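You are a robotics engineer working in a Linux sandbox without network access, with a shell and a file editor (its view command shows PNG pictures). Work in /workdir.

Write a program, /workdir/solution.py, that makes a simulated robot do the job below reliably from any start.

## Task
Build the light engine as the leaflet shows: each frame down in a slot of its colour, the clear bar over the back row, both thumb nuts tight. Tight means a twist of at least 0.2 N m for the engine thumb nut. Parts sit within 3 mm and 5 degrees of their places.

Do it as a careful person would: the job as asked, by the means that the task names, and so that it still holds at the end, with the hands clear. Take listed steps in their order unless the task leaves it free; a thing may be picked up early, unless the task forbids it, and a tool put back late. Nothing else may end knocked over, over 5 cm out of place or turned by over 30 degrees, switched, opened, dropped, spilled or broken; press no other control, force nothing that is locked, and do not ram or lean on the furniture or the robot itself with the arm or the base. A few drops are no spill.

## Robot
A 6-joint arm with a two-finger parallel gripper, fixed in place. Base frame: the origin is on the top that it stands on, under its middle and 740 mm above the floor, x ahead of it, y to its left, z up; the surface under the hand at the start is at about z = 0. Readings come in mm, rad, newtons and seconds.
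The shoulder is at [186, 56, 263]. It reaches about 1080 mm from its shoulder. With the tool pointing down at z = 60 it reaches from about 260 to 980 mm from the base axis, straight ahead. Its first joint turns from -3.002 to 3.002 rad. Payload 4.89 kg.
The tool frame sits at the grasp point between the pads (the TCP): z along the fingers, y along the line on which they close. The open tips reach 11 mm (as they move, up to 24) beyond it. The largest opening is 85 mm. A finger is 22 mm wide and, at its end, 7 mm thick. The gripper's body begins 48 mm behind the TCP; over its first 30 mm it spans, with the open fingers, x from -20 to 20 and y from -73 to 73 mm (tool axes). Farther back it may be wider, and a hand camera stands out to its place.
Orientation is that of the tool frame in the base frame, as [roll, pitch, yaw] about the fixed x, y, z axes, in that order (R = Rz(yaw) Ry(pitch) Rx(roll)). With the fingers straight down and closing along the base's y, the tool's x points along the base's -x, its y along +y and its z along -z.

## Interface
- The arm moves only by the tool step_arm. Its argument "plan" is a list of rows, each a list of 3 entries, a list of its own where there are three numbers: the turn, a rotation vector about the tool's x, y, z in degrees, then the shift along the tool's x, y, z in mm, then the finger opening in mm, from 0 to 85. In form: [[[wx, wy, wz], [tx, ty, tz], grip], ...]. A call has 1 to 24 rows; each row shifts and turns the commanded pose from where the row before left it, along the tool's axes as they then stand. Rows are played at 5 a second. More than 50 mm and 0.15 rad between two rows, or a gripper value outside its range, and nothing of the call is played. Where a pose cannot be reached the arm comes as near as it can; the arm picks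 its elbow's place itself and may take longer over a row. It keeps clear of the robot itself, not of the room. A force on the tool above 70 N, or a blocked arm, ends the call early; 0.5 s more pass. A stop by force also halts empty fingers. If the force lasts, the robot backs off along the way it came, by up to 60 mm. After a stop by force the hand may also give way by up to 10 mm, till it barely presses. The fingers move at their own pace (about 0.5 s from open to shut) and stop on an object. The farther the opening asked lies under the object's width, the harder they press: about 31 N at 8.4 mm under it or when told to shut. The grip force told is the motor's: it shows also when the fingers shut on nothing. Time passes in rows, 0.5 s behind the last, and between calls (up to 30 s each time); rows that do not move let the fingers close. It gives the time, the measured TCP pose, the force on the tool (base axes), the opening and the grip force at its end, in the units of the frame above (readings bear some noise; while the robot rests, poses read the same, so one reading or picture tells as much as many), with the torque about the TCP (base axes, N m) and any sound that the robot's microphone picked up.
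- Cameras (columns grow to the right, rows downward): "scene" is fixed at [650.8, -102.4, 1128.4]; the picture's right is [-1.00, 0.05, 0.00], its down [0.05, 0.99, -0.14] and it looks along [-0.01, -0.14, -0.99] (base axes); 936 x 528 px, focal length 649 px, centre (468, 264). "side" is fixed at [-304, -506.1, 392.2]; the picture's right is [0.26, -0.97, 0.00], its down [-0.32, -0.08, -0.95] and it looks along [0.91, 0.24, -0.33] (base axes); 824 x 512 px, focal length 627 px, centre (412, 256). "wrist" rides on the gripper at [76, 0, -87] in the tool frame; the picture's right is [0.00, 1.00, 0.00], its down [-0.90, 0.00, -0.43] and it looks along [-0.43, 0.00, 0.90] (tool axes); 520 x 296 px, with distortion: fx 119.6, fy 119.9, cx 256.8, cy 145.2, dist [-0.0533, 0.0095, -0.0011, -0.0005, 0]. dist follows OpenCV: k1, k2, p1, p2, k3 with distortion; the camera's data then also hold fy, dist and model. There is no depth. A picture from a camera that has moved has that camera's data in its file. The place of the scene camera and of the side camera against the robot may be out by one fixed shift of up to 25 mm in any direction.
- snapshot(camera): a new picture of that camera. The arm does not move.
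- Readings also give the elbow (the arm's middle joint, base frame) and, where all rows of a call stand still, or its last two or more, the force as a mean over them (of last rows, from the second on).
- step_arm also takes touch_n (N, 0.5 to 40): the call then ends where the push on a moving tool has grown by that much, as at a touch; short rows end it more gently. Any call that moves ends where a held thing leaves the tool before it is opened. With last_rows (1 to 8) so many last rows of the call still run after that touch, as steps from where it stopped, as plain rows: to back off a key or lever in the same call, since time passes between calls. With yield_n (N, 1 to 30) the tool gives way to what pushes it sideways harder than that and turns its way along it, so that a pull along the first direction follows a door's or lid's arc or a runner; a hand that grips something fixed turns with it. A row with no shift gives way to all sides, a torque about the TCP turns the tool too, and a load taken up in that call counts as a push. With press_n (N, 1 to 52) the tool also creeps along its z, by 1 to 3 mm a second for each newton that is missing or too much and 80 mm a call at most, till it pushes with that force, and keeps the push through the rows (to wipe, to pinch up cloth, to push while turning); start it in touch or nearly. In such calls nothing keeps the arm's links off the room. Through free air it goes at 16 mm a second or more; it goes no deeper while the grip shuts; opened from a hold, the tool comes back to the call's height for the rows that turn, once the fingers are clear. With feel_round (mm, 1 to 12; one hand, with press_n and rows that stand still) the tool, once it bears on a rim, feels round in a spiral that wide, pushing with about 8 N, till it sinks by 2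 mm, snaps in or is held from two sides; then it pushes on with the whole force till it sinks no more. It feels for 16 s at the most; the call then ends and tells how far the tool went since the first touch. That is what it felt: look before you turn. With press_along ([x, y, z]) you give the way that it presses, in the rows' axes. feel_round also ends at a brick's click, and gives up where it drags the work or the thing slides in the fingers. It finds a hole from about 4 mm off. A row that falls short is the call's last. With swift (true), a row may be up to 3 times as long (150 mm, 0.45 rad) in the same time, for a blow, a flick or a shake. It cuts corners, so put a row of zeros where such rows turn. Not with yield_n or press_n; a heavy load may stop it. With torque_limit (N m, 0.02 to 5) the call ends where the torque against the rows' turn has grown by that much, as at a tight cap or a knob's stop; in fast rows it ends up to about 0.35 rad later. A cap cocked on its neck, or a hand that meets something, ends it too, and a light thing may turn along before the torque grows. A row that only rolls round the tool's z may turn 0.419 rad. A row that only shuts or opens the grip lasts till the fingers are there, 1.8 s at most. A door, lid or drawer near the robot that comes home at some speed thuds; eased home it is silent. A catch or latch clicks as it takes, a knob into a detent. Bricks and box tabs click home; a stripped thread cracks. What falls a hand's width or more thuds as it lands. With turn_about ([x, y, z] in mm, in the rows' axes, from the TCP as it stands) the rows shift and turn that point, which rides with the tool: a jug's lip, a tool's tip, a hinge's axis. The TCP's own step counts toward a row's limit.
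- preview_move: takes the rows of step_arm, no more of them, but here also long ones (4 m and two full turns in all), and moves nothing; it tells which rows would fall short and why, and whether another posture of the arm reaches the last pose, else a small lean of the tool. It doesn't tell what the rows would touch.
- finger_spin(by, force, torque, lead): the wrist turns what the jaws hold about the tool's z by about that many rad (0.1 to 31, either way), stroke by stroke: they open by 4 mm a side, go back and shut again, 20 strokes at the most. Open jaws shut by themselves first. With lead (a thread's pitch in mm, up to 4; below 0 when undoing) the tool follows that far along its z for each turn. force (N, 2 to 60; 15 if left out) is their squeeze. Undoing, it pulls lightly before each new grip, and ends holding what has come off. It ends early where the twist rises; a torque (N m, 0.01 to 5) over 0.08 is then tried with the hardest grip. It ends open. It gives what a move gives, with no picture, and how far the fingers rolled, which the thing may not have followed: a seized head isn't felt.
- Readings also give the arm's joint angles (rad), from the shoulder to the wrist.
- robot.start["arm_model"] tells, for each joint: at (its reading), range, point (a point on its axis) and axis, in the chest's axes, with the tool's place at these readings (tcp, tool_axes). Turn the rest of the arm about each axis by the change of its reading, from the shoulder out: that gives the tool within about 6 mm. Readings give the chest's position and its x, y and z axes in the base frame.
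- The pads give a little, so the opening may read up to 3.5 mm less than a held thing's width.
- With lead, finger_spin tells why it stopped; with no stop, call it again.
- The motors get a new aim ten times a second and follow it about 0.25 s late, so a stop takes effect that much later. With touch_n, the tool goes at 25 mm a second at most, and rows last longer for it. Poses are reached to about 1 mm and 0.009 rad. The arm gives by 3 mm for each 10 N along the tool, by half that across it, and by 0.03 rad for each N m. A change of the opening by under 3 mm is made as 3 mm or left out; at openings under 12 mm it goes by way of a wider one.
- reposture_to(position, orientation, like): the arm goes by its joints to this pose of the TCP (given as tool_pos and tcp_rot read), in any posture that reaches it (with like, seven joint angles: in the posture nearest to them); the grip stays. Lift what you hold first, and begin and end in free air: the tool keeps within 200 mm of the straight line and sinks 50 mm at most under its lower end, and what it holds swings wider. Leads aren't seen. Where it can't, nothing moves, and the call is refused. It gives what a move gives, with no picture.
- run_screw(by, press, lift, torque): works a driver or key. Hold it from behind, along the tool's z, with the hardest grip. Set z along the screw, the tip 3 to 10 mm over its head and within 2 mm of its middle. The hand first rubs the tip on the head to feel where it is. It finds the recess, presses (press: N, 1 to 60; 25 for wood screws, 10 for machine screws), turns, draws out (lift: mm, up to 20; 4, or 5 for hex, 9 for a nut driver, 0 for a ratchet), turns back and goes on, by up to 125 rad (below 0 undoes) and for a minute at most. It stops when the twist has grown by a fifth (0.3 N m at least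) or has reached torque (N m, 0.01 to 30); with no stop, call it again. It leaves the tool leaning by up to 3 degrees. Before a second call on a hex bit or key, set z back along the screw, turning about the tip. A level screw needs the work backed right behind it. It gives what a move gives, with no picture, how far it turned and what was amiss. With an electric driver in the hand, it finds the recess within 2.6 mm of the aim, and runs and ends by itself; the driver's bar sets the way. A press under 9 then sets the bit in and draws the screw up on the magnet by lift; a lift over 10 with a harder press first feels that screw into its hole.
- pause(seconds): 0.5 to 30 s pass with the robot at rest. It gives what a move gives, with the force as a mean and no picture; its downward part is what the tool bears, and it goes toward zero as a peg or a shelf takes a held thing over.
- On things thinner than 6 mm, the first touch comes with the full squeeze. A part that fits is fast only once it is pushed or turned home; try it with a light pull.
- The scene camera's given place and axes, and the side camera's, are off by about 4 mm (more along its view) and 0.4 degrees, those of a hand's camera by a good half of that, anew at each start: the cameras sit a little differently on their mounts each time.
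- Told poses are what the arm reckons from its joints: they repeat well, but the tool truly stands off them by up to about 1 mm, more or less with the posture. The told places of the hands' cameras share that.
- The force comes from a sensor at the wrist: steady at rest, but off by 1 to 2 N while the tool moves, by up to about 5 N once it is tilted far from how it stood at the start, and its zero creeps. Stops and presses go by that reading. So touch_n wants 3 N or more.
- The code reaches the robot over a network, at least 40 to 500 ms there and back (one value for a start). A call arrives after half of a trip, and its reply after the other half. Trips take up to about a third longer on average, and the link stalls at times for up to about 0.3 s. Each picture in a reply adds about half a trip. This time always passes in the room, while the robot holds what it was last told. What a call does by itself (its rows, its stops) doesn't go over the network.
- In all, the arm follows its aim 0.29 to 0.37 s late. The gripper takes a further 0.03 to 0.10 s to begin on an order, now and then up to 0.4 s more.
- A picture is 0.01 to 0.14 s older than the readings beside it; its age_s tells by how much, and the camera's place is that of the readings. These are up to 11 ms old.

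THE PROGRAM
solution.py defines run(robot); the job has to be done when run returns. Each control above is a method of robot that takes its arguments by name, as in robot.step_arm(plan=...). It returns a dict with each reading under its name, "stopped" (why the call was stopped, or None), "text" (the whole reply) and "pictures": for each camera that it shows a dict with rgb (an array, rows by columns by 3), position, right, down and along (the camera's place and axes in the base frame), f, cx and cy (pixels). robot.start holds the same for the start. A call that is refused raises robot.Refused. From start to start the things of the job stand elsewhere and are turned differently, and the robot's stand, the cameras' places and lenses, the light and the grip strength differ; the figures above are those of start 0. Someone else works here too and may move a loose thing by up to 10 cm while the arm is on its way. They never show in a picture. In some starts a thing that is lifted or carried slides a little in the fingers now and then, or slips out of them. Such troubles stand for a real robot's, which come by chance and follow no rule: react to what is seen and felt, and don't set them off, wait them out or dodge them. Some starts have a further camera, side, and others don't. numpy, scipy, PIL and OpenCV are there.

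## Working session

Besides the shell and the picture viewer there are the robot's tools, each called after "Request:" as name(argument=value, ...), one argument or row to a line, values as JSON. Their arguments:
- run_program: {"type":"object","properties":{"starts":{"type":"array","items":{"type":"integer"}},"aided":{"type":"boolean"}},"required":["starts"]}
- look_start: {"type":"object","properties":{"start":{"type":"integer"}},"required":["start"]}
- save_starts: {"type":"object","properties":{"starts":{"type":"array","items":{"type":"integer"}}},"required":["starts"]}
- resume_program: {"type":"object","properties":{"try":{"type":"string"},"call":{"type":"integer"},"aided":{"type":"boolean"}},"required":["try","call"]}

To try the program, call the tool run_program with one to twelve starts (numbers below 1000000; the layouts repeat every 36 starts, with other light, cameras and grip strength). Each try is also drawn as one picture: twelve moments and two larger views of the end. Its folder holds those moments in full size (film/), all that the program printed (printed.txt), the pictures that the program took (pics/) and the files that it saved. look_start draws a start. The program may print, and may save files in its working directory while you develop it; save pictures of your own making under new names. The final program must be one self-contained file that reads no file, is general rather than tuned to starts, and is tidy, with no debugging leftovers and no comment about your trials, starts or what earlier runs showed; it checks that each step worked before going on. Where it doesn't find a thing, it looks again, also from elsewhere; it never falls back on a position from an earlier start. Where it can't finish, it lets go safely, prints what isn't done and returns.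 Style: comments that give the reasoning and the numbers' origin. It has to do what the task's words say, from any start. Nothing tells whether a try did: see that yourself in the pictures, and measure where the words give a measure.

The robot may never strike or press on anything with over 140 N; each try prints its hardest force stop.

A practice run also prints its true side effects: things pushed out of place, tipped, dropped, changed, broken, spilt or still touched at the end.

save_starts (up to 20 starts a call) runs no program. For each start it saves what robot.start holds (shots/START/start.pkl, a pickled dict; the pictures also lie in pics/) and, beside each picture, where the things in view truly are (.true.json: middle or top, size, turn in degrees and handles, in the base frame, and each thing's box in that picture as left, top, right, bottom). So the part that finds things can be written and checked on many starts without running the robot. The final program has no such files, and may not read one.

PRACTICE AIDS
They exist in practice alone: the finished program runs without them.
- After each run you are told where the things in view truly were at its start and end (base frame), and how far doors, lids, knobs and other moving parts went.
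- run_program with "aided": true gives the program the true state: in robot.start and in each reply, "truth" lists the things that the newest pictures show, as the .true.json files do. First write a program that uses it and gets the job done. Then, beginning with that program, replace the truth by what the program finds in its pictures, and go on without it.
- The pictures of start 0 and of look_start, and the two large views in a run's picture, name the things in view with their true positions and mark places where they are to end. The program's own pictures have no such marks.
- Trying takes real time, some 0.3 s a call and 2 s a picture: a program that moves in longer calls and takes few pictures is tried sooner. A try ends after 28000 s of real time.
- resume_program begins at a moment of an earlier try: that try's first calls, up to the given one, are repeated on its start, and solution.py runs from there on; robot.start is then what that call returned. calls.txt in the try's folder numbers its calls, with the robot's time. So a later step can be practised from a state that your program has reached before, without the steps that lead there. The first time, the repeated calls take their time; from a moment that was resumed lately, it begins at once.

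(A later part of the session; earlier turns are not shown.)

```bash
cd /workdir && cat src/vision.py; cat dev.py drop.py cfg.py lg.sh f.sh
```

```text
import functools
import itertools

import cv2
import numpy as np
from scipy.optimize import least_squares, linear_sum_assignment
from scipy.spatial.transform import Rotation


def rot(vector):
    return cv2.Rodrigues(np.asarray(vector, float))[0]


def rot_z(degrees):
    return rot([0, 0, np.radians(degrees)])


def pose(p=(0, 0, 0), R=None):
    T = np.eye(4)
    T[:3, 3] = p
    if R is not None:
        T[:3, :3] = R
    return T


def flat(x, y, z=0.0, yaw=0.0):
    return pose((x, y, z), rot_z(yaw))


def lifted(T, dz):
    return pose((0, 0, dz)) @ T


def inv(T):
    return pose(-T[:3, :3].T @ T[:3, 3], T[:3, :3].T)


def apply(T, X):
    return np.asarray(X, float) @ T[:3, :3].T + T[:3, 3]


def yaw_of(T):
    return np.degrees(np.arctan2(T[1, 0], T[0, 0]))


def nudged(T, d):
    return T @ pose(d[:3], rot(d[3:]))


def offset(A, B):
    D = inv(A) @ B
    return np.r_[D[:3, 3], Rotation.from_matrix(D[:3, :3]).as_rotvec()]


class Solid:
    def __init__(self, paint, T, size, round_=False):
        self.paint, self.T, self.half, self.round = paint, T, np.array(size, float) / 2, round_


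def box(paint, x, y, z):
    lo, hi = np.array([x, y, z], float).T
    return Solid(paint, pose((lo + hi) / 2), np.abs(hi - lo))


def disc(paint, x, y, z, diameter):
    return Solid(paint, pose((x, y, (z[0] + z[1]) / 2)), (diameter, diameter, z[1] - z[0]), True)


def placed(T, solids):
    return [Solid(s.paint, T @ s.T, 2 * s.half, s.round) for s in solids]


HULL = np.array([[x, y, z] for x in (-1, 0, 1) for y in (-1, 0, 1) for z in (-1, 0, 1)], float)


CORNERS = HULL[np.all(HULL != 0, axis=1)]
RIMS = np.array([[np.cos(a), np.sin(a), z] for a in np.arange(12) * np.pi / 6 for z in (-1, 1)])


def outline(solid):
    """The points whose convex hull is the solid."""
    return apply(solid.T, (RIMS if solid.round else CORNERS) * solid.half)


class View:
    _rays = {}

    def __init__(self, picture):
        self.rgb = picture['rgb'].astype(np.float32)
        self.h, self.w = self.rgb.shape[:2]
        axes = np.array([picture[k] for k in ('right', 'down', 'along')], float).T
        self.T = pose(picture['position'], Rotation.from_matrix(axes).as_matrix())
        self.f = np.array([picture['f'], picture.get('fy', picture['f'])], float)
        self.c = np.array([picture['cx'], picture['cy']], float)
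        self.dist = np.array(picture.get('dist', np.zeros(5)), float)
        self.valid = np.ones((self.h, self.w), np.float32)

    def pixels(self, C):
        z = np.maximum(C[..., 2], 1.0)
        x, y = C[..., 0] / z, C[..., 1] / z
        k1, k2, p1, p2, k3 = self.dist
        r2 = np.minimum(x * x + y * y, 9.0)
        k = 1 + r2 * (k1 + r2 * (k2 + r2 * k3))
        return np.stack([x * k + 2 * p1 * x * y + p2 * (r2 + 2 * x * x),
                         y * k + 2 * p2 * x * y + p1 * (r2 + 2 * y * y)], -1) * self.f + self.c

    def project(self, X):
        return self.pixels(apply(inv(self.T), X))

    def rays(self, fine):
        key = (self.w, self.h, fine, *self.f, *self.c, *self.dist)
        if key not in View._rays:
            u, v = np.meshgrid((np.arange(self.w * fine) + 0.5) / fine - 0.5,
                               (np.arange(self.h * fine) + 0.5) / fine - 0.5)
            x, y = (u - self.c[0]) / self.f[0], (v - self.c[1]) / self.f[1]
            if self.dist.any():
                for _ in range(25):
                    miss = (np.dstack([u, v]) - self.pixels(np.dstack([x, y, np.ones_like(x)]))) / self.f
                    x, y = x + 0.8 * miss[..., 0], y + 0.8 * miss[..., 1]
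            View._rays[key] = (x.astype(np.float32), y.astype(np.float32))
        return View._rays[key]

    def window(self, T, solids, margin):
        X = np.concatenate([apply(T @ s.T, HULL * s.half) for s in solids])
        uv = self.project(X)
        lo = np.clip(np.floor(uv.min(0) - margin), 0, [self.w, self.h]).astype(int)
        hi = np.clip(np.ceil(uv.max(0) + margin + 1), 0, [self.w, self.h]).astype(int)
        return lo[0], lo[1], hi[0], hi[1]


def cast(solid, origin, d):
    hx, hy, hz = solid.half.astype(np.float32)
    with np.errstate(divide='ignore', invalid='ignore'):
        def slab(k, h):
            a, b = (-h - origin[k]) / d[k], (h - origin[k]) / d[k]
            return np.minimum(a, b), np.maximum(a, b)
        z_in, z_out = slab(2, hz)
        if solid.round:
            a = d[0] * d[0] + d[1] * d[1]
            side = origin[0] * d[1] - origin[1] * d[0]
            mid = -(origin[0] * d[0] + origin[1] * d[1]) / a
            reach = np.sqrt(hx * hx * a - side * side) / a
            near, far = np.maximum(mid - reach, z_in), np.minimum(mid + reach, z_out)
            face = np.where(z_in >= near, 2, 0)
        else:
            (x_in, x_out), (y_in, y_out) = slab(0, hx), slab(1, hy)
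            near = np.maximum(np.maximum(x_in, y_in), z_in)
            far = np.minimum(np.minimum(x_out, y_out), z_out)
            face = np.where(z_in >= near, 2, np.where(y_in >= near, 1, 0))
        return near, (near < far) & (near > 0), face


def render(view, bodies, window, fine):
    x0, y0, x1, y1 = window
    rx, ry = (r[y0 * fine:y1 * fine, x0 * fine:x1 * fine] for r in view.rays(fine))
    depth = np.full(rx.shape, 1e5, np.float32)
    label = np.zeros(rx.shape, np.int32)
    faces = {(-1, 'table', 2): 0}
    to_camera = inv(view.T)
    for number, (T, solids) in enumerate(bodies):
        if not solids:
            continue
        poses = to_camera @ T @ np.array([s.T for s in solids])
        hulls = (HULL * np.array([s.half for s in solids])[:, None]) @ poses[:, :3, :3].transpose(0, 2, 1) + poses[:, None, :3, 3]
        uv = (view.pixels(hulls) + 0.5 - [x0, y0]) * fine
        los = np.clip(uv.min(1) - fine, 0, rx.shape[::-1]).astype(int)
        his = np.clip(uv.max(1) + fine + 1, 0, rx.shape[::-1]).astype(int)
        for s, M, lo, hi, ahead in zip(solids, poses, los, his, hulls[..., 2].max(1)):
            if lo[0] >= hi[0] or lo[1] >= hi[1] or ahead < 1:
                continue
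            part = np.s_[lo[1]:hi[1], lo[0]:hi[0]]
            R = M[:3, :3].astype(np.float32)
            d = [R[0, k] * rx[part] + R[1, k] * ry[part] + R[2, k] for k in range(3)]
            near, hit, face = cast(s, (-M[:3, :3].T @ M[:3, 3]).astype(np.float32), d)
            hit &= near < depth[part]
            if hit.any():
                sides = (0, 0, 2) if s.paint.endswith('.') else (0, 1, 2)
                codes = np.array([faces.setdefault((number, s.paint, k), len(faces)) for k in sides])
                np.copyto(depth[part], near, where=hit)
                np.copyto(label[part], codes[face], where=hit)
    return label, depth, list(faces), (rx, ry)


def blur(image, sigma):
    return cv2.GaussianBlur(image, (0, 0), sigma, borderType=cv2.BORDER_REPLICATE)


def smooth(image, cell):
    h, w = image.shape[:2]
    small = cv2.resize(image, (max(1, w // cell), max(1, h // cell)), interpolation=cv2.INTER_AREA)
    return cv2.resize(blur(small, 1.0), (w, h), interpolation=cv2.INTER_LINEAR)


class Match:
    def __init__(self, view, bodies, window, fine=3, soften=0.0, sharp=0.9):
        self.view, self.bodies, self.window, self.fine = view, bodies, window, fine
        x0, y0, x1, y1 = window
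        h, w = y1 - y0, x1 - x0
        self.label, self.depth, self.faces, self.rays = render(view, bodies, window, fine)
        self.sigma = float(np.hypot(sharp, soften))
        self.image = view.rgb[y0:y1, x0:x1]
        valid = view.valid[y0:y1, x0:x1]
        if soften:
            self.image, valid = blur(self.image, soften), np.clip(5 * blur(valid, soften) - 4, 0, 1)
        self.cell = (np.arange(h * fine)[:, None] // fine) * w + np.arange(w * fine) // fine
        n = len(self.faces)
        cover = np.bincount((self.label * (h * w) + self.cell).ravel(), minlength=n * h * w)
        cover = cover.astype(np.float32).reshape(n, h, w) / fine ** 2
        self.cover = cover = np.array([blur(c, self.sigma) for c in cover])
        A, I = cover.reshape(n, -1), self.image.reshape(-1, 3)
        self.area = A @ valid.ravel()
        weight = valid
        for _ in range(2):
            Aw = A * weight.ravel()
            mean = Aw @ I / (Aw.sum(1)[:, None] + 1e-6)
            self.colours = np.linalg.solve(Aw @ A.T + 0.3 * np.eye(n), Aw @ I + 0.3 * mean).astype(np.float32)
            miss = self.image - (A.T @ self.colours).reshape(h, w, 3)
            weight = valid / (1 + (miss ** 2).sum(2) / 60 ** 2)
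        self.shade = {}
        cell = int(4 + 5 * soften)
        for k in np.flatnonzero(self.area > 6 * cell ** 2):
            inner = (cover[k] ** 4 * weight)[..., None]
            self.shade[k] = smooth(inner * miss, cell) / (smooth(inner, cell)[..., None] + 0.02)
        for k, shade in self.shade.items():
            miss = miss - cover[k][..., None] * shade
        self.miss, self.valid = miss, valid
        self.weight = valid / (1 + blur((miss ** 2).sum(2), 1.0) / 30 ** 2)
        self.loss = float((valid * np.log1p((miss ** 2).sum(2) / 15 ** 2)).sum())

    def pixels_of(self, body):
        return sum(area for area, face in zip(self.area, self.faces) if face[0] == body)

    def slopes(self, body=None):
        h, w = self.weight.shape
        owner = np.array([f[0] for f in self.faces])
        out = np.zeros((6, 3, h * w), np.float32)
        for axis, (one, two) in enumerate(((np.s_[:, :-1], np.s_[:, 1:]), (np.s_[:-1], np.s_[1:]))):
            edge = self.label[one] != self.label[two]
            a, b = self.label[one][edge], self.label[two][edge]
            first = self.depth[one][edge] < self.depth[two][edge]
            front = owner[np.where(first, a, b)]
            z = np.minimum(self.depth[one][edge], self.depth[two][edge])
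            C = np.stack([self.rays[0][one][edge] * z, self.rays[1][one][edge] * z, z], 1).astype(float)
            cells = self.cell[one][edge], self.cell[two][edge]
            jump = self.colours[b] - self.colours[a]
            for k, shade in self.shade.items():
                jump += ((b == k) * 1.0 - (a == k))[:, None] * shade.reshape(-1, 3)[cells[0]]
            if body is None:
                M, sign = np.eye(4), -1.0
            else:
                M, sign = inv(self.view.T) @ self.bodies[body][0], 1.0 * (front == body)
            base = self.view.pixels(C)[:, axis]
            grad = np.stack([self.view.pixels(C + 0.01 * M[:3, k])[:, axis] - base for k in range(3)], 1) / 0.01
            flow = np.c_[grad, np.cross(apply(inv(M), C), grad)] * np.reshape(sign, (-1, 1))
            for k in range(6):
                for c in range(3):
                    value = -flow[:, k] * jump[:, c] / (2 * self.fine)
                    out[k, c] += np.bincount(cells[0], value, h * w) + np.bincount(cells[1], value, h * w)
        return blur(np.ascontiguousarray(out.reshape(18, h, w).transpose(1, 2, 0)), self.sigma).reshape(h, w, 6, 3)

    def normal(self, body=None):
        J = self.slopes(body).transpose(0, 1, 3, 2).reshape(-1, 6).astype(float)
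        Jw = J * np.repeat(self.weight.ravel(), 3)[:, None] / 30 ** 2
        return Jw.T @ J, Jw.T @ self.miss.ravel()
# ---- development only: tracing and saved pictures ----
import pickle, time as _time, os as _os
np.set_printoptions(suppress=True, precision=1, linewidth=220)
_N = [0]
_LOG = open('log.txt', 'w')
def _say(*a):
    print(*a, file=_LOG, flush=True)
def _p(T):
    if T is None: return 'None'
    return '(%.1f %.1f %.1f y%.1f u%.1f)' % (*T[:3, 3], yaw_of(T), np.degrees(np.arccos(np.clip(T[2, 2], -1, 1))))
def _fmt(x):
    if isinstance(x, np.ndarray) and x.shape == (4, 4): return _p(x)
    if isinstance(x, np.ndarray) and x.size < 10: return str(x)
    if isinstance(x, Thing): return '<%s %s>' % (x.name, _p(x.T))
    if isinstance(x, Kind): return x.name
    if isinstance(x, Move): return 'Move(w%.0f %s o%.0f -> %s o%.0f %s)' % (x.width, _p(x.pick.T), x.pick.opening, _p(x.place.T), x.place.opening, x.holder and x.holder.name)
    if isinstance(x, (list, tuple)): return '[' + ' '.join(_fmt(y) for y in x[:16]) + ']'
    if isinstance(x, dict): return '{' + ' '.join('%s:%s' % (_fmt(k), _fmt(v)) for k, v in x.items()) + '}'
    if isinstance(x, (float, np.floating)): return '%.2f' % x
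    if isinstance(x, (bool, int, str, np.bool_, type(None))): return str(x)
    return type(x).__name__
_D = [0]
def _trace(owner, name):
    f = owner[name] if isinstance(owner, dict) else getattr(owner, name)
    def g(*a, **k):
        _say('  ' * _D[0] + '>', name, ' '.join(_fmt(x) for x in a if not isinstance(x, (Rig, World, Planner))))
        _D[0] += 1; t = _time.process_time()
        try: r = f(*a, **k)
        finally: _D[0] -= 1
        _say('  ' * _D[0] + '<', name, _fmt(r), '[%.1fs]' % (_time.process_time() - t))
        return r
    if isinstance(owner, dict): owner[name] = g
    else: setattr(owner, name, g)
class _Spy:
    def __init__(s, robot): s._r = robot; s.start = robot.start; s.Refused = robot.Refused; s.n = 0
    def __getattr__(s, name):
        f = getattr(s._r, name)
        def g(**k):
            s.n += 1
            r = f(**k); s.last = r
            if name == 'preview_move':
                if 'would fall short' in r: _say('  ' * _D[0] + '#%d preview' % s.n, r['text'][:170].replace('\n', ' '))
                return r
            if name != 'snapshot':
                extra = ','.join('%s%s' % (a[:2], b) for a, b in k.items() if a not in ('plan', 'press_along'))
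                _say('  ' * _D[0] + '#%d %s %s rows%d t%.0f' % (s.n, name[:4], extra or '', len(k.get('plan', [])), r['time']), _p(tool_pose(r)), 'F', np.array(r['ft_force']), 'w%.1f' % r['width'],
                     ('STOP ' + r['stopped'].replace('stopped in row', '').replace('the force on the tool changed', 'TOUCH')[:40]) if r['stopped'] else '', r.get('fingers rolled', ''), r.get('sound', '') or r.get('sounds', ''), r['text'][:260].replace('\n', ' ') if 'feel_round' in k else '')
            return r
        return g
def state_of(job):
    w = job.world
    return dict(engine=w.engine.T, leaflet=w.leaflet.T, racks=[r.T for r in w.racks], bench=w.bench, mount=job.mount, scene=job.scene,
                parts=[{**{k: v for k, v in p.__dict__.items() if k not in ('kind', 'solids', 'rack')}, 'rack': w.racks.index(p.rack) if p.rack else None} for p in w.parts],
                held=w.parts.index(job.held) if job.held else None, G=job.G, T=job.arm.T, width=job.arm.width, opening=job.arm.opening)
_view = Rig.view
def _view_saved(self, camera='wrist'):
    v = _view(self, camera); _N[0] += 1
    pickle.dump(dict(picture=dict(self.robot.last['pictures'][camera]), camera=camera, state=state_of(self), call=self.robot.n), open('view%03d.pkl' % _N[0], 'wb'))
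    _say('  ' * _D[0] + '#%d VIEW %d %s' % (self.robot.n, _N[0], camera))
    return v
Rig.view = _view_saved
for _c in (Survey, Job):
    for _n, _f in list(vars(_c).items()):
        if callable(_f) and _n not in ('over', 'retreat', '__init__', 'ways_on', 'sweep', 'unplaced', 'note', 'settle_rack', 'align', 'build'): _trace(_c, _n)
def _note(name, f, args):
    def g(*a, **k):
        r = f(*a, **k)
        if r is not None and not (isinstance(r, dict) and not r): _say('  ' * _D[0] + '=', name, *[_fmt(a[i]) for i in args], _fmt(r))
        return r
    return g
spot = _note('spot', spot, ()); presence = _note('presence', presence, (3,)); label_side = _note('label', label_side, ()); top_colour = _note('colour', top_colour, ())
Volume.peaks = _note('peaks', Volume.peaks, ())
_route = Planner.route
def _route2(self, A, B, *a):
    r = _route(self, A, B, *a)
    if r is None: _say('  ' * _D[0] + '= NOROUTE', _p(A), _p(B))
    return r
Planner.route = _route2
_aim = Job.aim
def _aim2(self, holder, target, trust):
    r = _aim(self, holder, target, trust)
    _say('  ' * _D[0] + '= aim-nominal', (r - target @ self.G)[:3, 3], np.degrees(Rotation.from_matrix(r[:3, :3] @ (target @ self.G)[:3, :3].T).as_rotvec()))
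    return r
Job.aim = _aim2
_run = run
def run(robot):
    pickle.dump({k: v for k, v in robot.start.items() if k not in ('pictures', 'truth')}, open('start.pkl', 'wb'))
    _run(_Spy(robot))
# ---- development only: lets parts fall on purpose, and goes on after a failure ----
_rng = np.random.default_rng()
_todo = {}
_travel = Rig.travel
def _travel2(self, goal):
    part = self.held
    if part and _todo.get(id(part), 0) > 0:
        _todo[id(part)] -= 1
        corners = self.planner.route(self.arm.T, goal, self.body(), self.planner.obstacles())
        poses = [T for A, B in zip([self.arm.T] + corners, corners) for T in self.kin.way(A, B, 30.0)]
        k = _rng.integers(0, len(poses)) + 1
        while k > 20:
            self.arm.play(poses[:10]); poses = poses[10:]; k -= 10
        rows = self.arm.rows(poses[:k + 2])
        for row in rows[k - 1:]: row[2] = min(85.0, self.arm.width + 14)
        self.arm.load = None
        self.arm.read(self.robot.step_arm(plan=rows))
        _say('DROPPED', part.name, _p(self.arm.T))
        self.arm.grip(0)
        raise Slip
    return _travel(self, goal)
Rig.travel = _travel2
_install = Job.install
def _install2(self, part, seat):
    k = self.world.parts.index(part)
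    if k not in ONLY: return
    _todo[id(part)] = int(_rng.random() < DROP.get(part.name, DROP['*']))
    t = self.robot.last.get('time'); n = self.robot.n
    try:
        _install(self, part, seat)
        _say('RESULT', k, part.name, 'ok', self.robot.n - n)
    except Failure as e:
        _say('RESULT', k, part.name, 'FAILED', e); print('FAILED', k, e)
        if self.held: self.held = None; self.arm.grip(60)
        part.T = None; part.tumbled = True
Job.install = _install2
_tighten = Job.tighten
Job.tighten = lambda self, nut: _tighten(self, nut) if nut.fitted else True
_sf = Job.stands_fitted
Job.stands_fitted = lambda self, p, v: p.T is not None and _sf(self, p, v)
ONLY=range(20); DROP={'*':0.35,'prism':.6,'fan':.6,'lens':.6,'bar':.4,'nut':.4}
#!/bin/bash
# lg.sh RUN.START part-index [sed range]: the log of one part's install, short
d=runs/$(printf %03d ${1%.*})_start${1#*.}
awk -v k="$2" '/^ *> install/{c++} c==k' $d/log.txt | grep -vE "> (refresh|aim|stands_fitted|choose|inspect|pick|place|lower)|< (refresh|aim)" | sed 's/^ *//; s/ step  rows/ r/; s/ t[0-9]* (/ (/; s/  */ /g; s/\[[0-9.]*s\]//' | cut -c1-${W:-170} | sed -n "${3:-p}"
#!/bin/bash
# f.sh RUN.START k [n]: very short log of one install
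W=${W:-135} ./lg.sh $1 $2 | grep -vE "^#[0-9]+ (r|VIEW)|^. advance|^. search|^. after_slip|^< inspect True|^< examine True|^< lower True|^> examine|to15 rows|aim-nominal \[ ?-?[01]\.[0-9]? " | sed 's/ step / /; s/TOUCH by as much.*/T/; s/ rows[0-9]*//; s/\.[0-9]\([ )]\)/\1/g' | awk '!(/^< choose/ && p ~ /^= presence/){print} {p=$0}' | head -${3:-60}
```

View /workdir/start0/pics/000_scene.png

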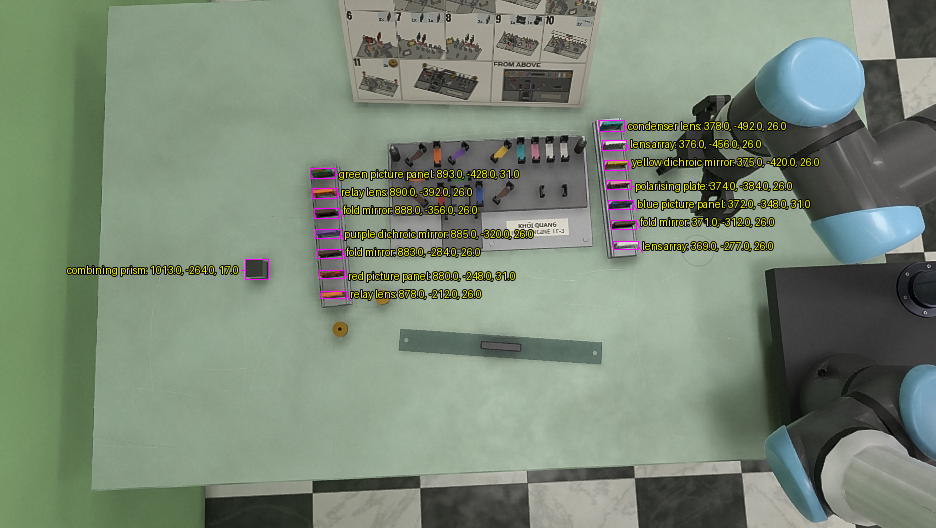

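```bash
cd /workdir && diff old/v2/job.py src/job.py; cat t18.py t26.py t27.py t28.py dl.py; ls runs | tail -30; ls lay | head -50 | tr '\n' ' '
```

```text
9,18c9,18
<         """Where a part may go next, best first, as (holder, poses, steepest lean of the hand): its
<         seat, or else a place where it can be taken anew with a better grip."""
<         world, kind, near = self.world, part.kind, self.arm.T[:3, 3] if part.T is None else part.middle()
<         yield world.engine, [world.engine.T @ seat], 50
<         if part.name in FRAME_COLOURS:
<             for rack in sorted(world.racks, key=lambda rack: np.linalg.norm(rack.T[:3, 3] - near)):
<                 yield rack, [P for r, P in world.empty_pockets() if r is rack], STEEPEST
<         # Upright is best; what lies upside down gets there by way of its side.
<         for rests in (RESTS[:1], RESTS[1:5], RESTS[5:]):
<             yield None, self.planner.table_poses(part, near, [R for R in rests if kind.is_steady(R)]), STEEPEST
---
>         """Where a part may go next, best first, as (poses, steepest lean of the hand). Only what stands
>         upright goes to its seat. What has fallen is first brought onto the bare table, where its height is
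>         known exactly and the hand has room to lean, and is then set upright there."""
>         planner, up = self.planner, part.T[2, :3]
>         if up[2] > 0.99:
>             yield [self.world.engine.T @ seat], 50
>         elif np.abs(up).max() > 0.97 and apply(part.T, part.kind.hull)[:, 2].min() < 2:
>             yield planner.table_poses(part, RESTS[:1]), STEEPEST
>             yield planner.half_way(part), STEEPEST
>         yield planner.table_poses(part, [part.T[:3, :3]]), STEEPEST
20,22c20,22
<     def over(self, T, body, entry=0.0):
<         """The pose above T from which the hand looks and goes down."""
<         return self.planner.raised(lifted(T, max(LIFT * (entry == 0), entry + 10)), body, CRUISE)
---
>     def over(self, stance, body):
>         """The pose from which the hand looks before it goes to a stance."""
>         return self.planner.raised(stance.clear, body, CRUISE)
27,28c27,28
<         for holder, goals, steepest in self.ways_on(part, seat):
<             for _ in range(5):
---
>         for goals, steepest in self.ways_on(part, seat):
>             for _ in range(6):
33,35c33,34
<                 up, across = lifted(move.pick.T, LIFT), self.over(move.place.T, body, part.kind.entry)
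<                 fetch = planner.route(self.arm.T, up, hand_boxes(move.pick.opening), planner.obstacles())
<                 bring = planner.route(up, across, body, planner.obstacles([part]))
---
>                 fetch = planner.route(self.arm.T, move.pick.clear, hand_boxes(move.pick.opening), planner.obstacles())
>                 bring = planner.route(move.pick.clear, self.over(move.place, body), body, planner.obstacles([part]))
41d39
<                     move.holder = holder
50c48
<         if not self.travel(self.over(move.pick.T, self.body())):
---
>         if not self.travel(self.over(move.pick, self.body())):
import sys; sys.path.insert(0,'src')
from plan import *
from arm import *
from tt import *
import time, multiprocessing as mp
cv2.setNumThreads(1)
np.set_printoptions(suppress=True,precision=1,linewidth=200)
ORDER={-1:'green orange brown purple brown red orange'.split(),1:'teal white yellow pink blue brown white'.split()}
W=World()
def load(s):
    L=pickle.load(open('lay/%d.pkl'%s,'rb'))
    W.engine.T=L['engine'];W.leaflet.T=L['leaflet']
    W.bench=np.zeros((0,2),np.float32);W.widen_bench(apply(W.engine.T,[(x,y,0) for x in (-600,600) for y in (-400,350)]))
    for p,T in zip(W.parts,L['parts']): p.T=T;p.rack=None;p.fitted=False
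    for r,T in zip(W.racks,L['racks']):
        r.T=T
        if T is None: continue
        l=inv(W.engine.T)@T
        if l[1,1]<0: r.T=T=T@HALF_TURN[1]
        for c,P in zip(ORDER[int(np.sign(l[0,3]))],POCKETS[::-1]):
            p=[p for p in W.parts if p.name==c and p.T is None]
            if p: p[0].T=T@P;p[0].rack=r
    return W
def one(s):
    W=load(s);S=start(s);k=Kinematics(S);P=Planner(W,k);now=tool_pose(S);out=[];t0=time.time()
    for p,(kind,seat) in zip(W.parts,W.steps):
        if p.T is None: out.append(kind.name[:3]+':?'); continue
        for stage in range(2):
            t=time.time();m=P.transfer(p,[W.engine.T@seat],now,50);final=m is not None
            if m is None:
                out.append('%s:NONE(r%.0f,%.0f %.0fs)'%(kind.name[:3],np.hypot(*(p.T[:2,3]-k.base[:2])),np.hypot(*((W.engine.T@seat)[:2,3]-k.base[:2])),time.time()-t))
                m=P.transfer(p,P.table_poses(p,p.middle(),RESTS[:1]),now,68)
                if m is None: out.append('NOSTAGE');break
            now=m.place.T
            body=Boxes([(pose(),hand_shape(m.width)),(inv(m.G),kind.solids)])
            r=P.route(lifted(m.pick.T,LIFT),lifted(m.place.T,LIFT),body,P.obstacles([p]))
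            if tilt_of(now)>25 or m.pick.cost+m.place.cost>2.5 or r is None or len(sys.argv)==2 or not final: out.append('%s:t%.0f w%.0f o%.0f/%.0f c%.1f/%.1f %s'%(kind.name[:3],tilt_of(now),m.width,m.pick.opening,m.place.opening,m.pick.cost,m.place.cost,'NOROUTE' if r is None else ''))
            p.T=m.place.T@inv(m.G)
            if final: break
        p.T=W.engine.T@seat;p.rack=None
    print(s,'%.0fs'%(time.time()-t0),' | '.join(out),flush=True)
if __name__=='__main__':
    ss=[int(a) for a in sys.argv[1:]] or starts()
    with mp.Pool(2) as p: p.map(one,ss,1)
from dl import *
r=sys.argv[1];name=sys.argv[2];ns=list(map(int,sys.argv[3:]))
j,v=load(r,ns[0]);near=j.arm.T[:3,3].copy()
views=[]
for n in ns:
    j,v=load(r,n,j);balance(v,j.world);views.append(v)
w=j.world;p=[p for p in w.parts if p.name==name and p.T is None][0];o=w.bodies()
t=time.time();V=Volume(p.kind,views[:2],o,w.bench.min(0),w.bench.max(0),5.0);pk=V.peaks(near);print(near,np.array(pk[:4]),time.time()-t,len(points_of(p.kind)))
t=time.time();T=locate(p.kind,views,o,pk[0],[P for _,P in w.empty_pockets()]);print(P(T),T[2,:3],presence(views,o,p.solids,T),time.time()-t)
ims=[]
for v in views:
    c=v.project(apply(T,p.kind.centre)).astype(int);win=(max(c[0]-35,0),max(c[1]-35,0),c[0]+35,c[1]+35)
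    ims+=[draw(v,[],4,win,False),draw(v,[(T,p.solids)]+o,4,win)]
mont(ims,'v/%s.png'%name,6,1)
from dl import *
# t27.py RUN view part-index [x y z yaw...]: why is there no move? uses the views given to locate the part
r=sys.argv[1];k=int(sys.argv[2]);pt=np.array(sys.argv[3].split(','),float);ns=list(map(int,sys.argv[4:]))
j=None;views=[]
for n in ns:
    j,v=load(r,n,j);balance(v,j.world);views.append(v)
w=j.world;part=w.parts[k];part.T=None;seat=w.steps[k][1];pl=j.planner
part.T=locate(part.kind,views,w.bodies(),pt,[]);part.tumbled=True
print(part.T, P(w.leaflet.T))
ims=[]
for v in views:
    win=v.window(pose(part.middle()),[Solid('a',pose(),(110,110,60))],2)
    ims.append(cv2.resize(draw(v,w.bodies([w.stand]),6,win),(600,600)))
mont(ims,'v/a.png',3,1)
grips=grips_of(part.kind); obstacles=pl.obstacles([part])
starts,ups=pl.sift(part,[part.T],STEEPEST)
gs=np.flatnonzero(np.isfinite(ups).any(0)); print('sifted',len(gs))
import collections;c=collections.Counter()
for g in gs[np.argsort((grips.cost+ups.min(0))[gs])][:400]:
    T=(starts[np.isfinite(ups[:,g])]@grips.G[g])[0]
    hand_=hand_boxes(grips.width[g]+6,grips.width[g]);gp=obstacles.gaps(hand_,T,6)
    c[grips.width[g],'reach' if not pl.kin.reaches(T) else 'arm' if not pl.arm_is_clear(T,obstacles) else 'own' if not grips.widest(g) else 'gap%d'%gp.argmin() if gp.min()<1.5 else 'ok' if pl.stance(T,grips.width[g],14,obstacles) else 'rise']+=1
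print(c)
for holder,goals,steep in j.ways_on(part,seat):
    m=goals and pl.transfer(part,goals,j.arm.T,steep); print(holder and holder.name,len(goals),m and (m.width,P(m.pick.T),P(m.place.T)))
import sys,re,glob
# one line per drop: where it was found and what was done
for d in sorted(glob.glob('runs/%03d_*'%int(sys.argv[1]))):
    if len(sys.argv)>2 and d.split('start')[1] not in sys.argv[2:]: continue
    txt=open(d+'/log.txt').read()
    for k,blk in enumerate(re.split(r'^ *> install',txt,flags=re.M)[1:]):
        if 'after_slip' not in blk and 'FAILED' not in blk and blk.count('> advance')<2: continue
        name=re.match(r' <(\w+)',blk).group(1);out=[]
        post=blk[blk.find('after_slip'):] if 'after_slip' in blk else blk
        last=None;pr=None
        for l in post.split('\n'):
            l=l.strip()
            if m:=re.match(r'= presence \((\S+) (\S+) (\S+) y\S+ u(\S+)\) (\S+)',l): pr='(%.0f %.0f %.0f u%.0f)'%tuple(map(float,m.groups()[:4]))
            if l.startswith('< examine'): out.append(pr if 'True' in l else 'x')
            if m:=re.match(r'< choose Move\(w(\d+) \(.*? u(\S+)\) o\d+ -> \(.*? u(\S+)\) o\d+ (\w+)',l): last='w%s:%.0f>%.0f%s'%(m.group(1),180-float(m.group(2)),180-float(m.group(3)),m.group(4)[0])
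            if l.startswith('< choose None'): out.append('NONE')
            if l.startswith('< inspect False'): out.append('!insp')
            if l.startswith('< pick'): out.append(last+('' if 'True' in l else '!pick'))
            if l.startswith('< place False'): out.append('!place')
            if 'fe3' in l: out.append('feel')
            if l.startswith('> unload'): out.append('unload')
            if l.startswith('> after_slip'): out.append('SLIP')
            if l.startswith('< stands_fitted False'): out.append('!fit')
        res=re.search(r'RESULT (\d+) \w+ (\w+)',blk)
        print(d.split('start')[1],res.group(1) if res else k,name,res.group(2) if res else '-',' '.join(out)[:int(__import__('os').environ.get('W',150))])
import sys,glob,pickle,time; sys.path.insert(0,'/workdir/src')
from job import *
from mont import mont
cv2.setNumThreads(1)
np.set_printoptions(suppress=True,precision=2,linewidth=200)
DEG=np.array([1,1,1,57.3,57.3,57.3])
def rundir(r): return glob.glob('/workdir/runs/%03d_*'%r)[0] if isinstance(r,int) else '/workdir/runs/%03d_start%s'%(int(r.split('.')[0]),r.split('.')[1])
class Fake:
    def snapshot(s,camera): return {'pictures':{camera:s.picture}}
def restore(j,st):
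    w=j.world;w.engine.T=st['engine'];w.leaflet.T=st['leaflet'];w.bench=st['bench'];j.mount=st['mount'];j.scene=st['scene'] if 'scene' in st else st['fixed'].get('scene')
    for r,T in zip(w.racks,st['racks']): r.T=T
    for p,d in zip(w.parts,st['parts']):
        p.__dict__.update(d);p.rack=None if d['rack'] is None else w.racks[d['rack']]
    j.held=None if st['held'] is None else w.parts[st['held']];j.G=st['G'];j.arm.T=st['T'];j.arm.width=st['width'];j.arm.opening=st['opening']
def raw(r,n): return pickle.load(open(rundir(r)+'/view%03d.pkl'%n,'rb'))
def load(r,n,j=None):
    d=raw(r,n)
    if j is None:
        f=Fake();f.start=pickle.load(open(rundir(r)+'/start.pkl','rb'));j=Job(f)
    restore(j,d['state']);j.robot.picture=d['picture']
    return j,j.view(d['camera'])
def P(T): return 'None' if T is None else '(%.1f %.1f %.1f y%.1f u%.1f)' % (*T[:3, 3], yaw_of(T), np.degrees(np.arccos(np.clip(T[2, 2], -1, 1))))
def draw(v,bodies,k=3,win=None,edges=True):
    win=win or whole(v);x0,y0,x1,y1=win
    im=cv2.resize(np.clip(v.rgb[y0:y1,x0:x1],0,255).astype(np.uint8),None,fx=k,fy=k,interpolation=cv2.INTER_CUBIC)
    if edges:
        lab=render(v,bodies,win,k)[0];e=np.zeros(lab.shape,bool);e[1:]|=lab[1:]!=lab[:-1];e[:,1:]|=lab[:,1:]!=lab[:,:-1]
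        im[e]=(im[e]*0.4+np.array((255,0,255))*0.6)
        m=cv2.resize(v.valid[y0:y1,x0:x1],None,fx=k,fy=k,interpolation=cv2.INTER_NEAREST)==0;im[m]=im[m]//2+np.array((0,0,60),np.uint8)
    return im[:,:,::-1].copy()
008_start12
009_start12
010_start12
011_start12
012_start12
013_start12
014_start12
015_start12
016_start12
017_start48
018_start7
019_start7
020_start7
021_start0
021_start12
021_start14
021_start25
021_start3
021_start9
022_start14
023_start3
024_start0
024_start10
024_start12
024_start14
024_start16
024_start21
024_start25
024_start9
025_start16
0.pkl 1.pkl 10.pkl 11.pkl 12.pkl 13.pkl 14.pkl 15.pkl 16.pkl 17.pkl 18.pkl 19.pkl 2.pkl 20.pkl 21.pkl 22.pkl 23.pkl 24.pkl 25.pkl 26.pkl 27.pkl 28.pkl 29.pkl 3.pkl 30.pkl 31.pkl 32.pkl 33.pkl 34.pkl 35.pkl 36.pkl 37.pkl 38.pkl 40.pkl 5.pkl 6.pkl 7.pkl 8.pkl 9.pkl 
```

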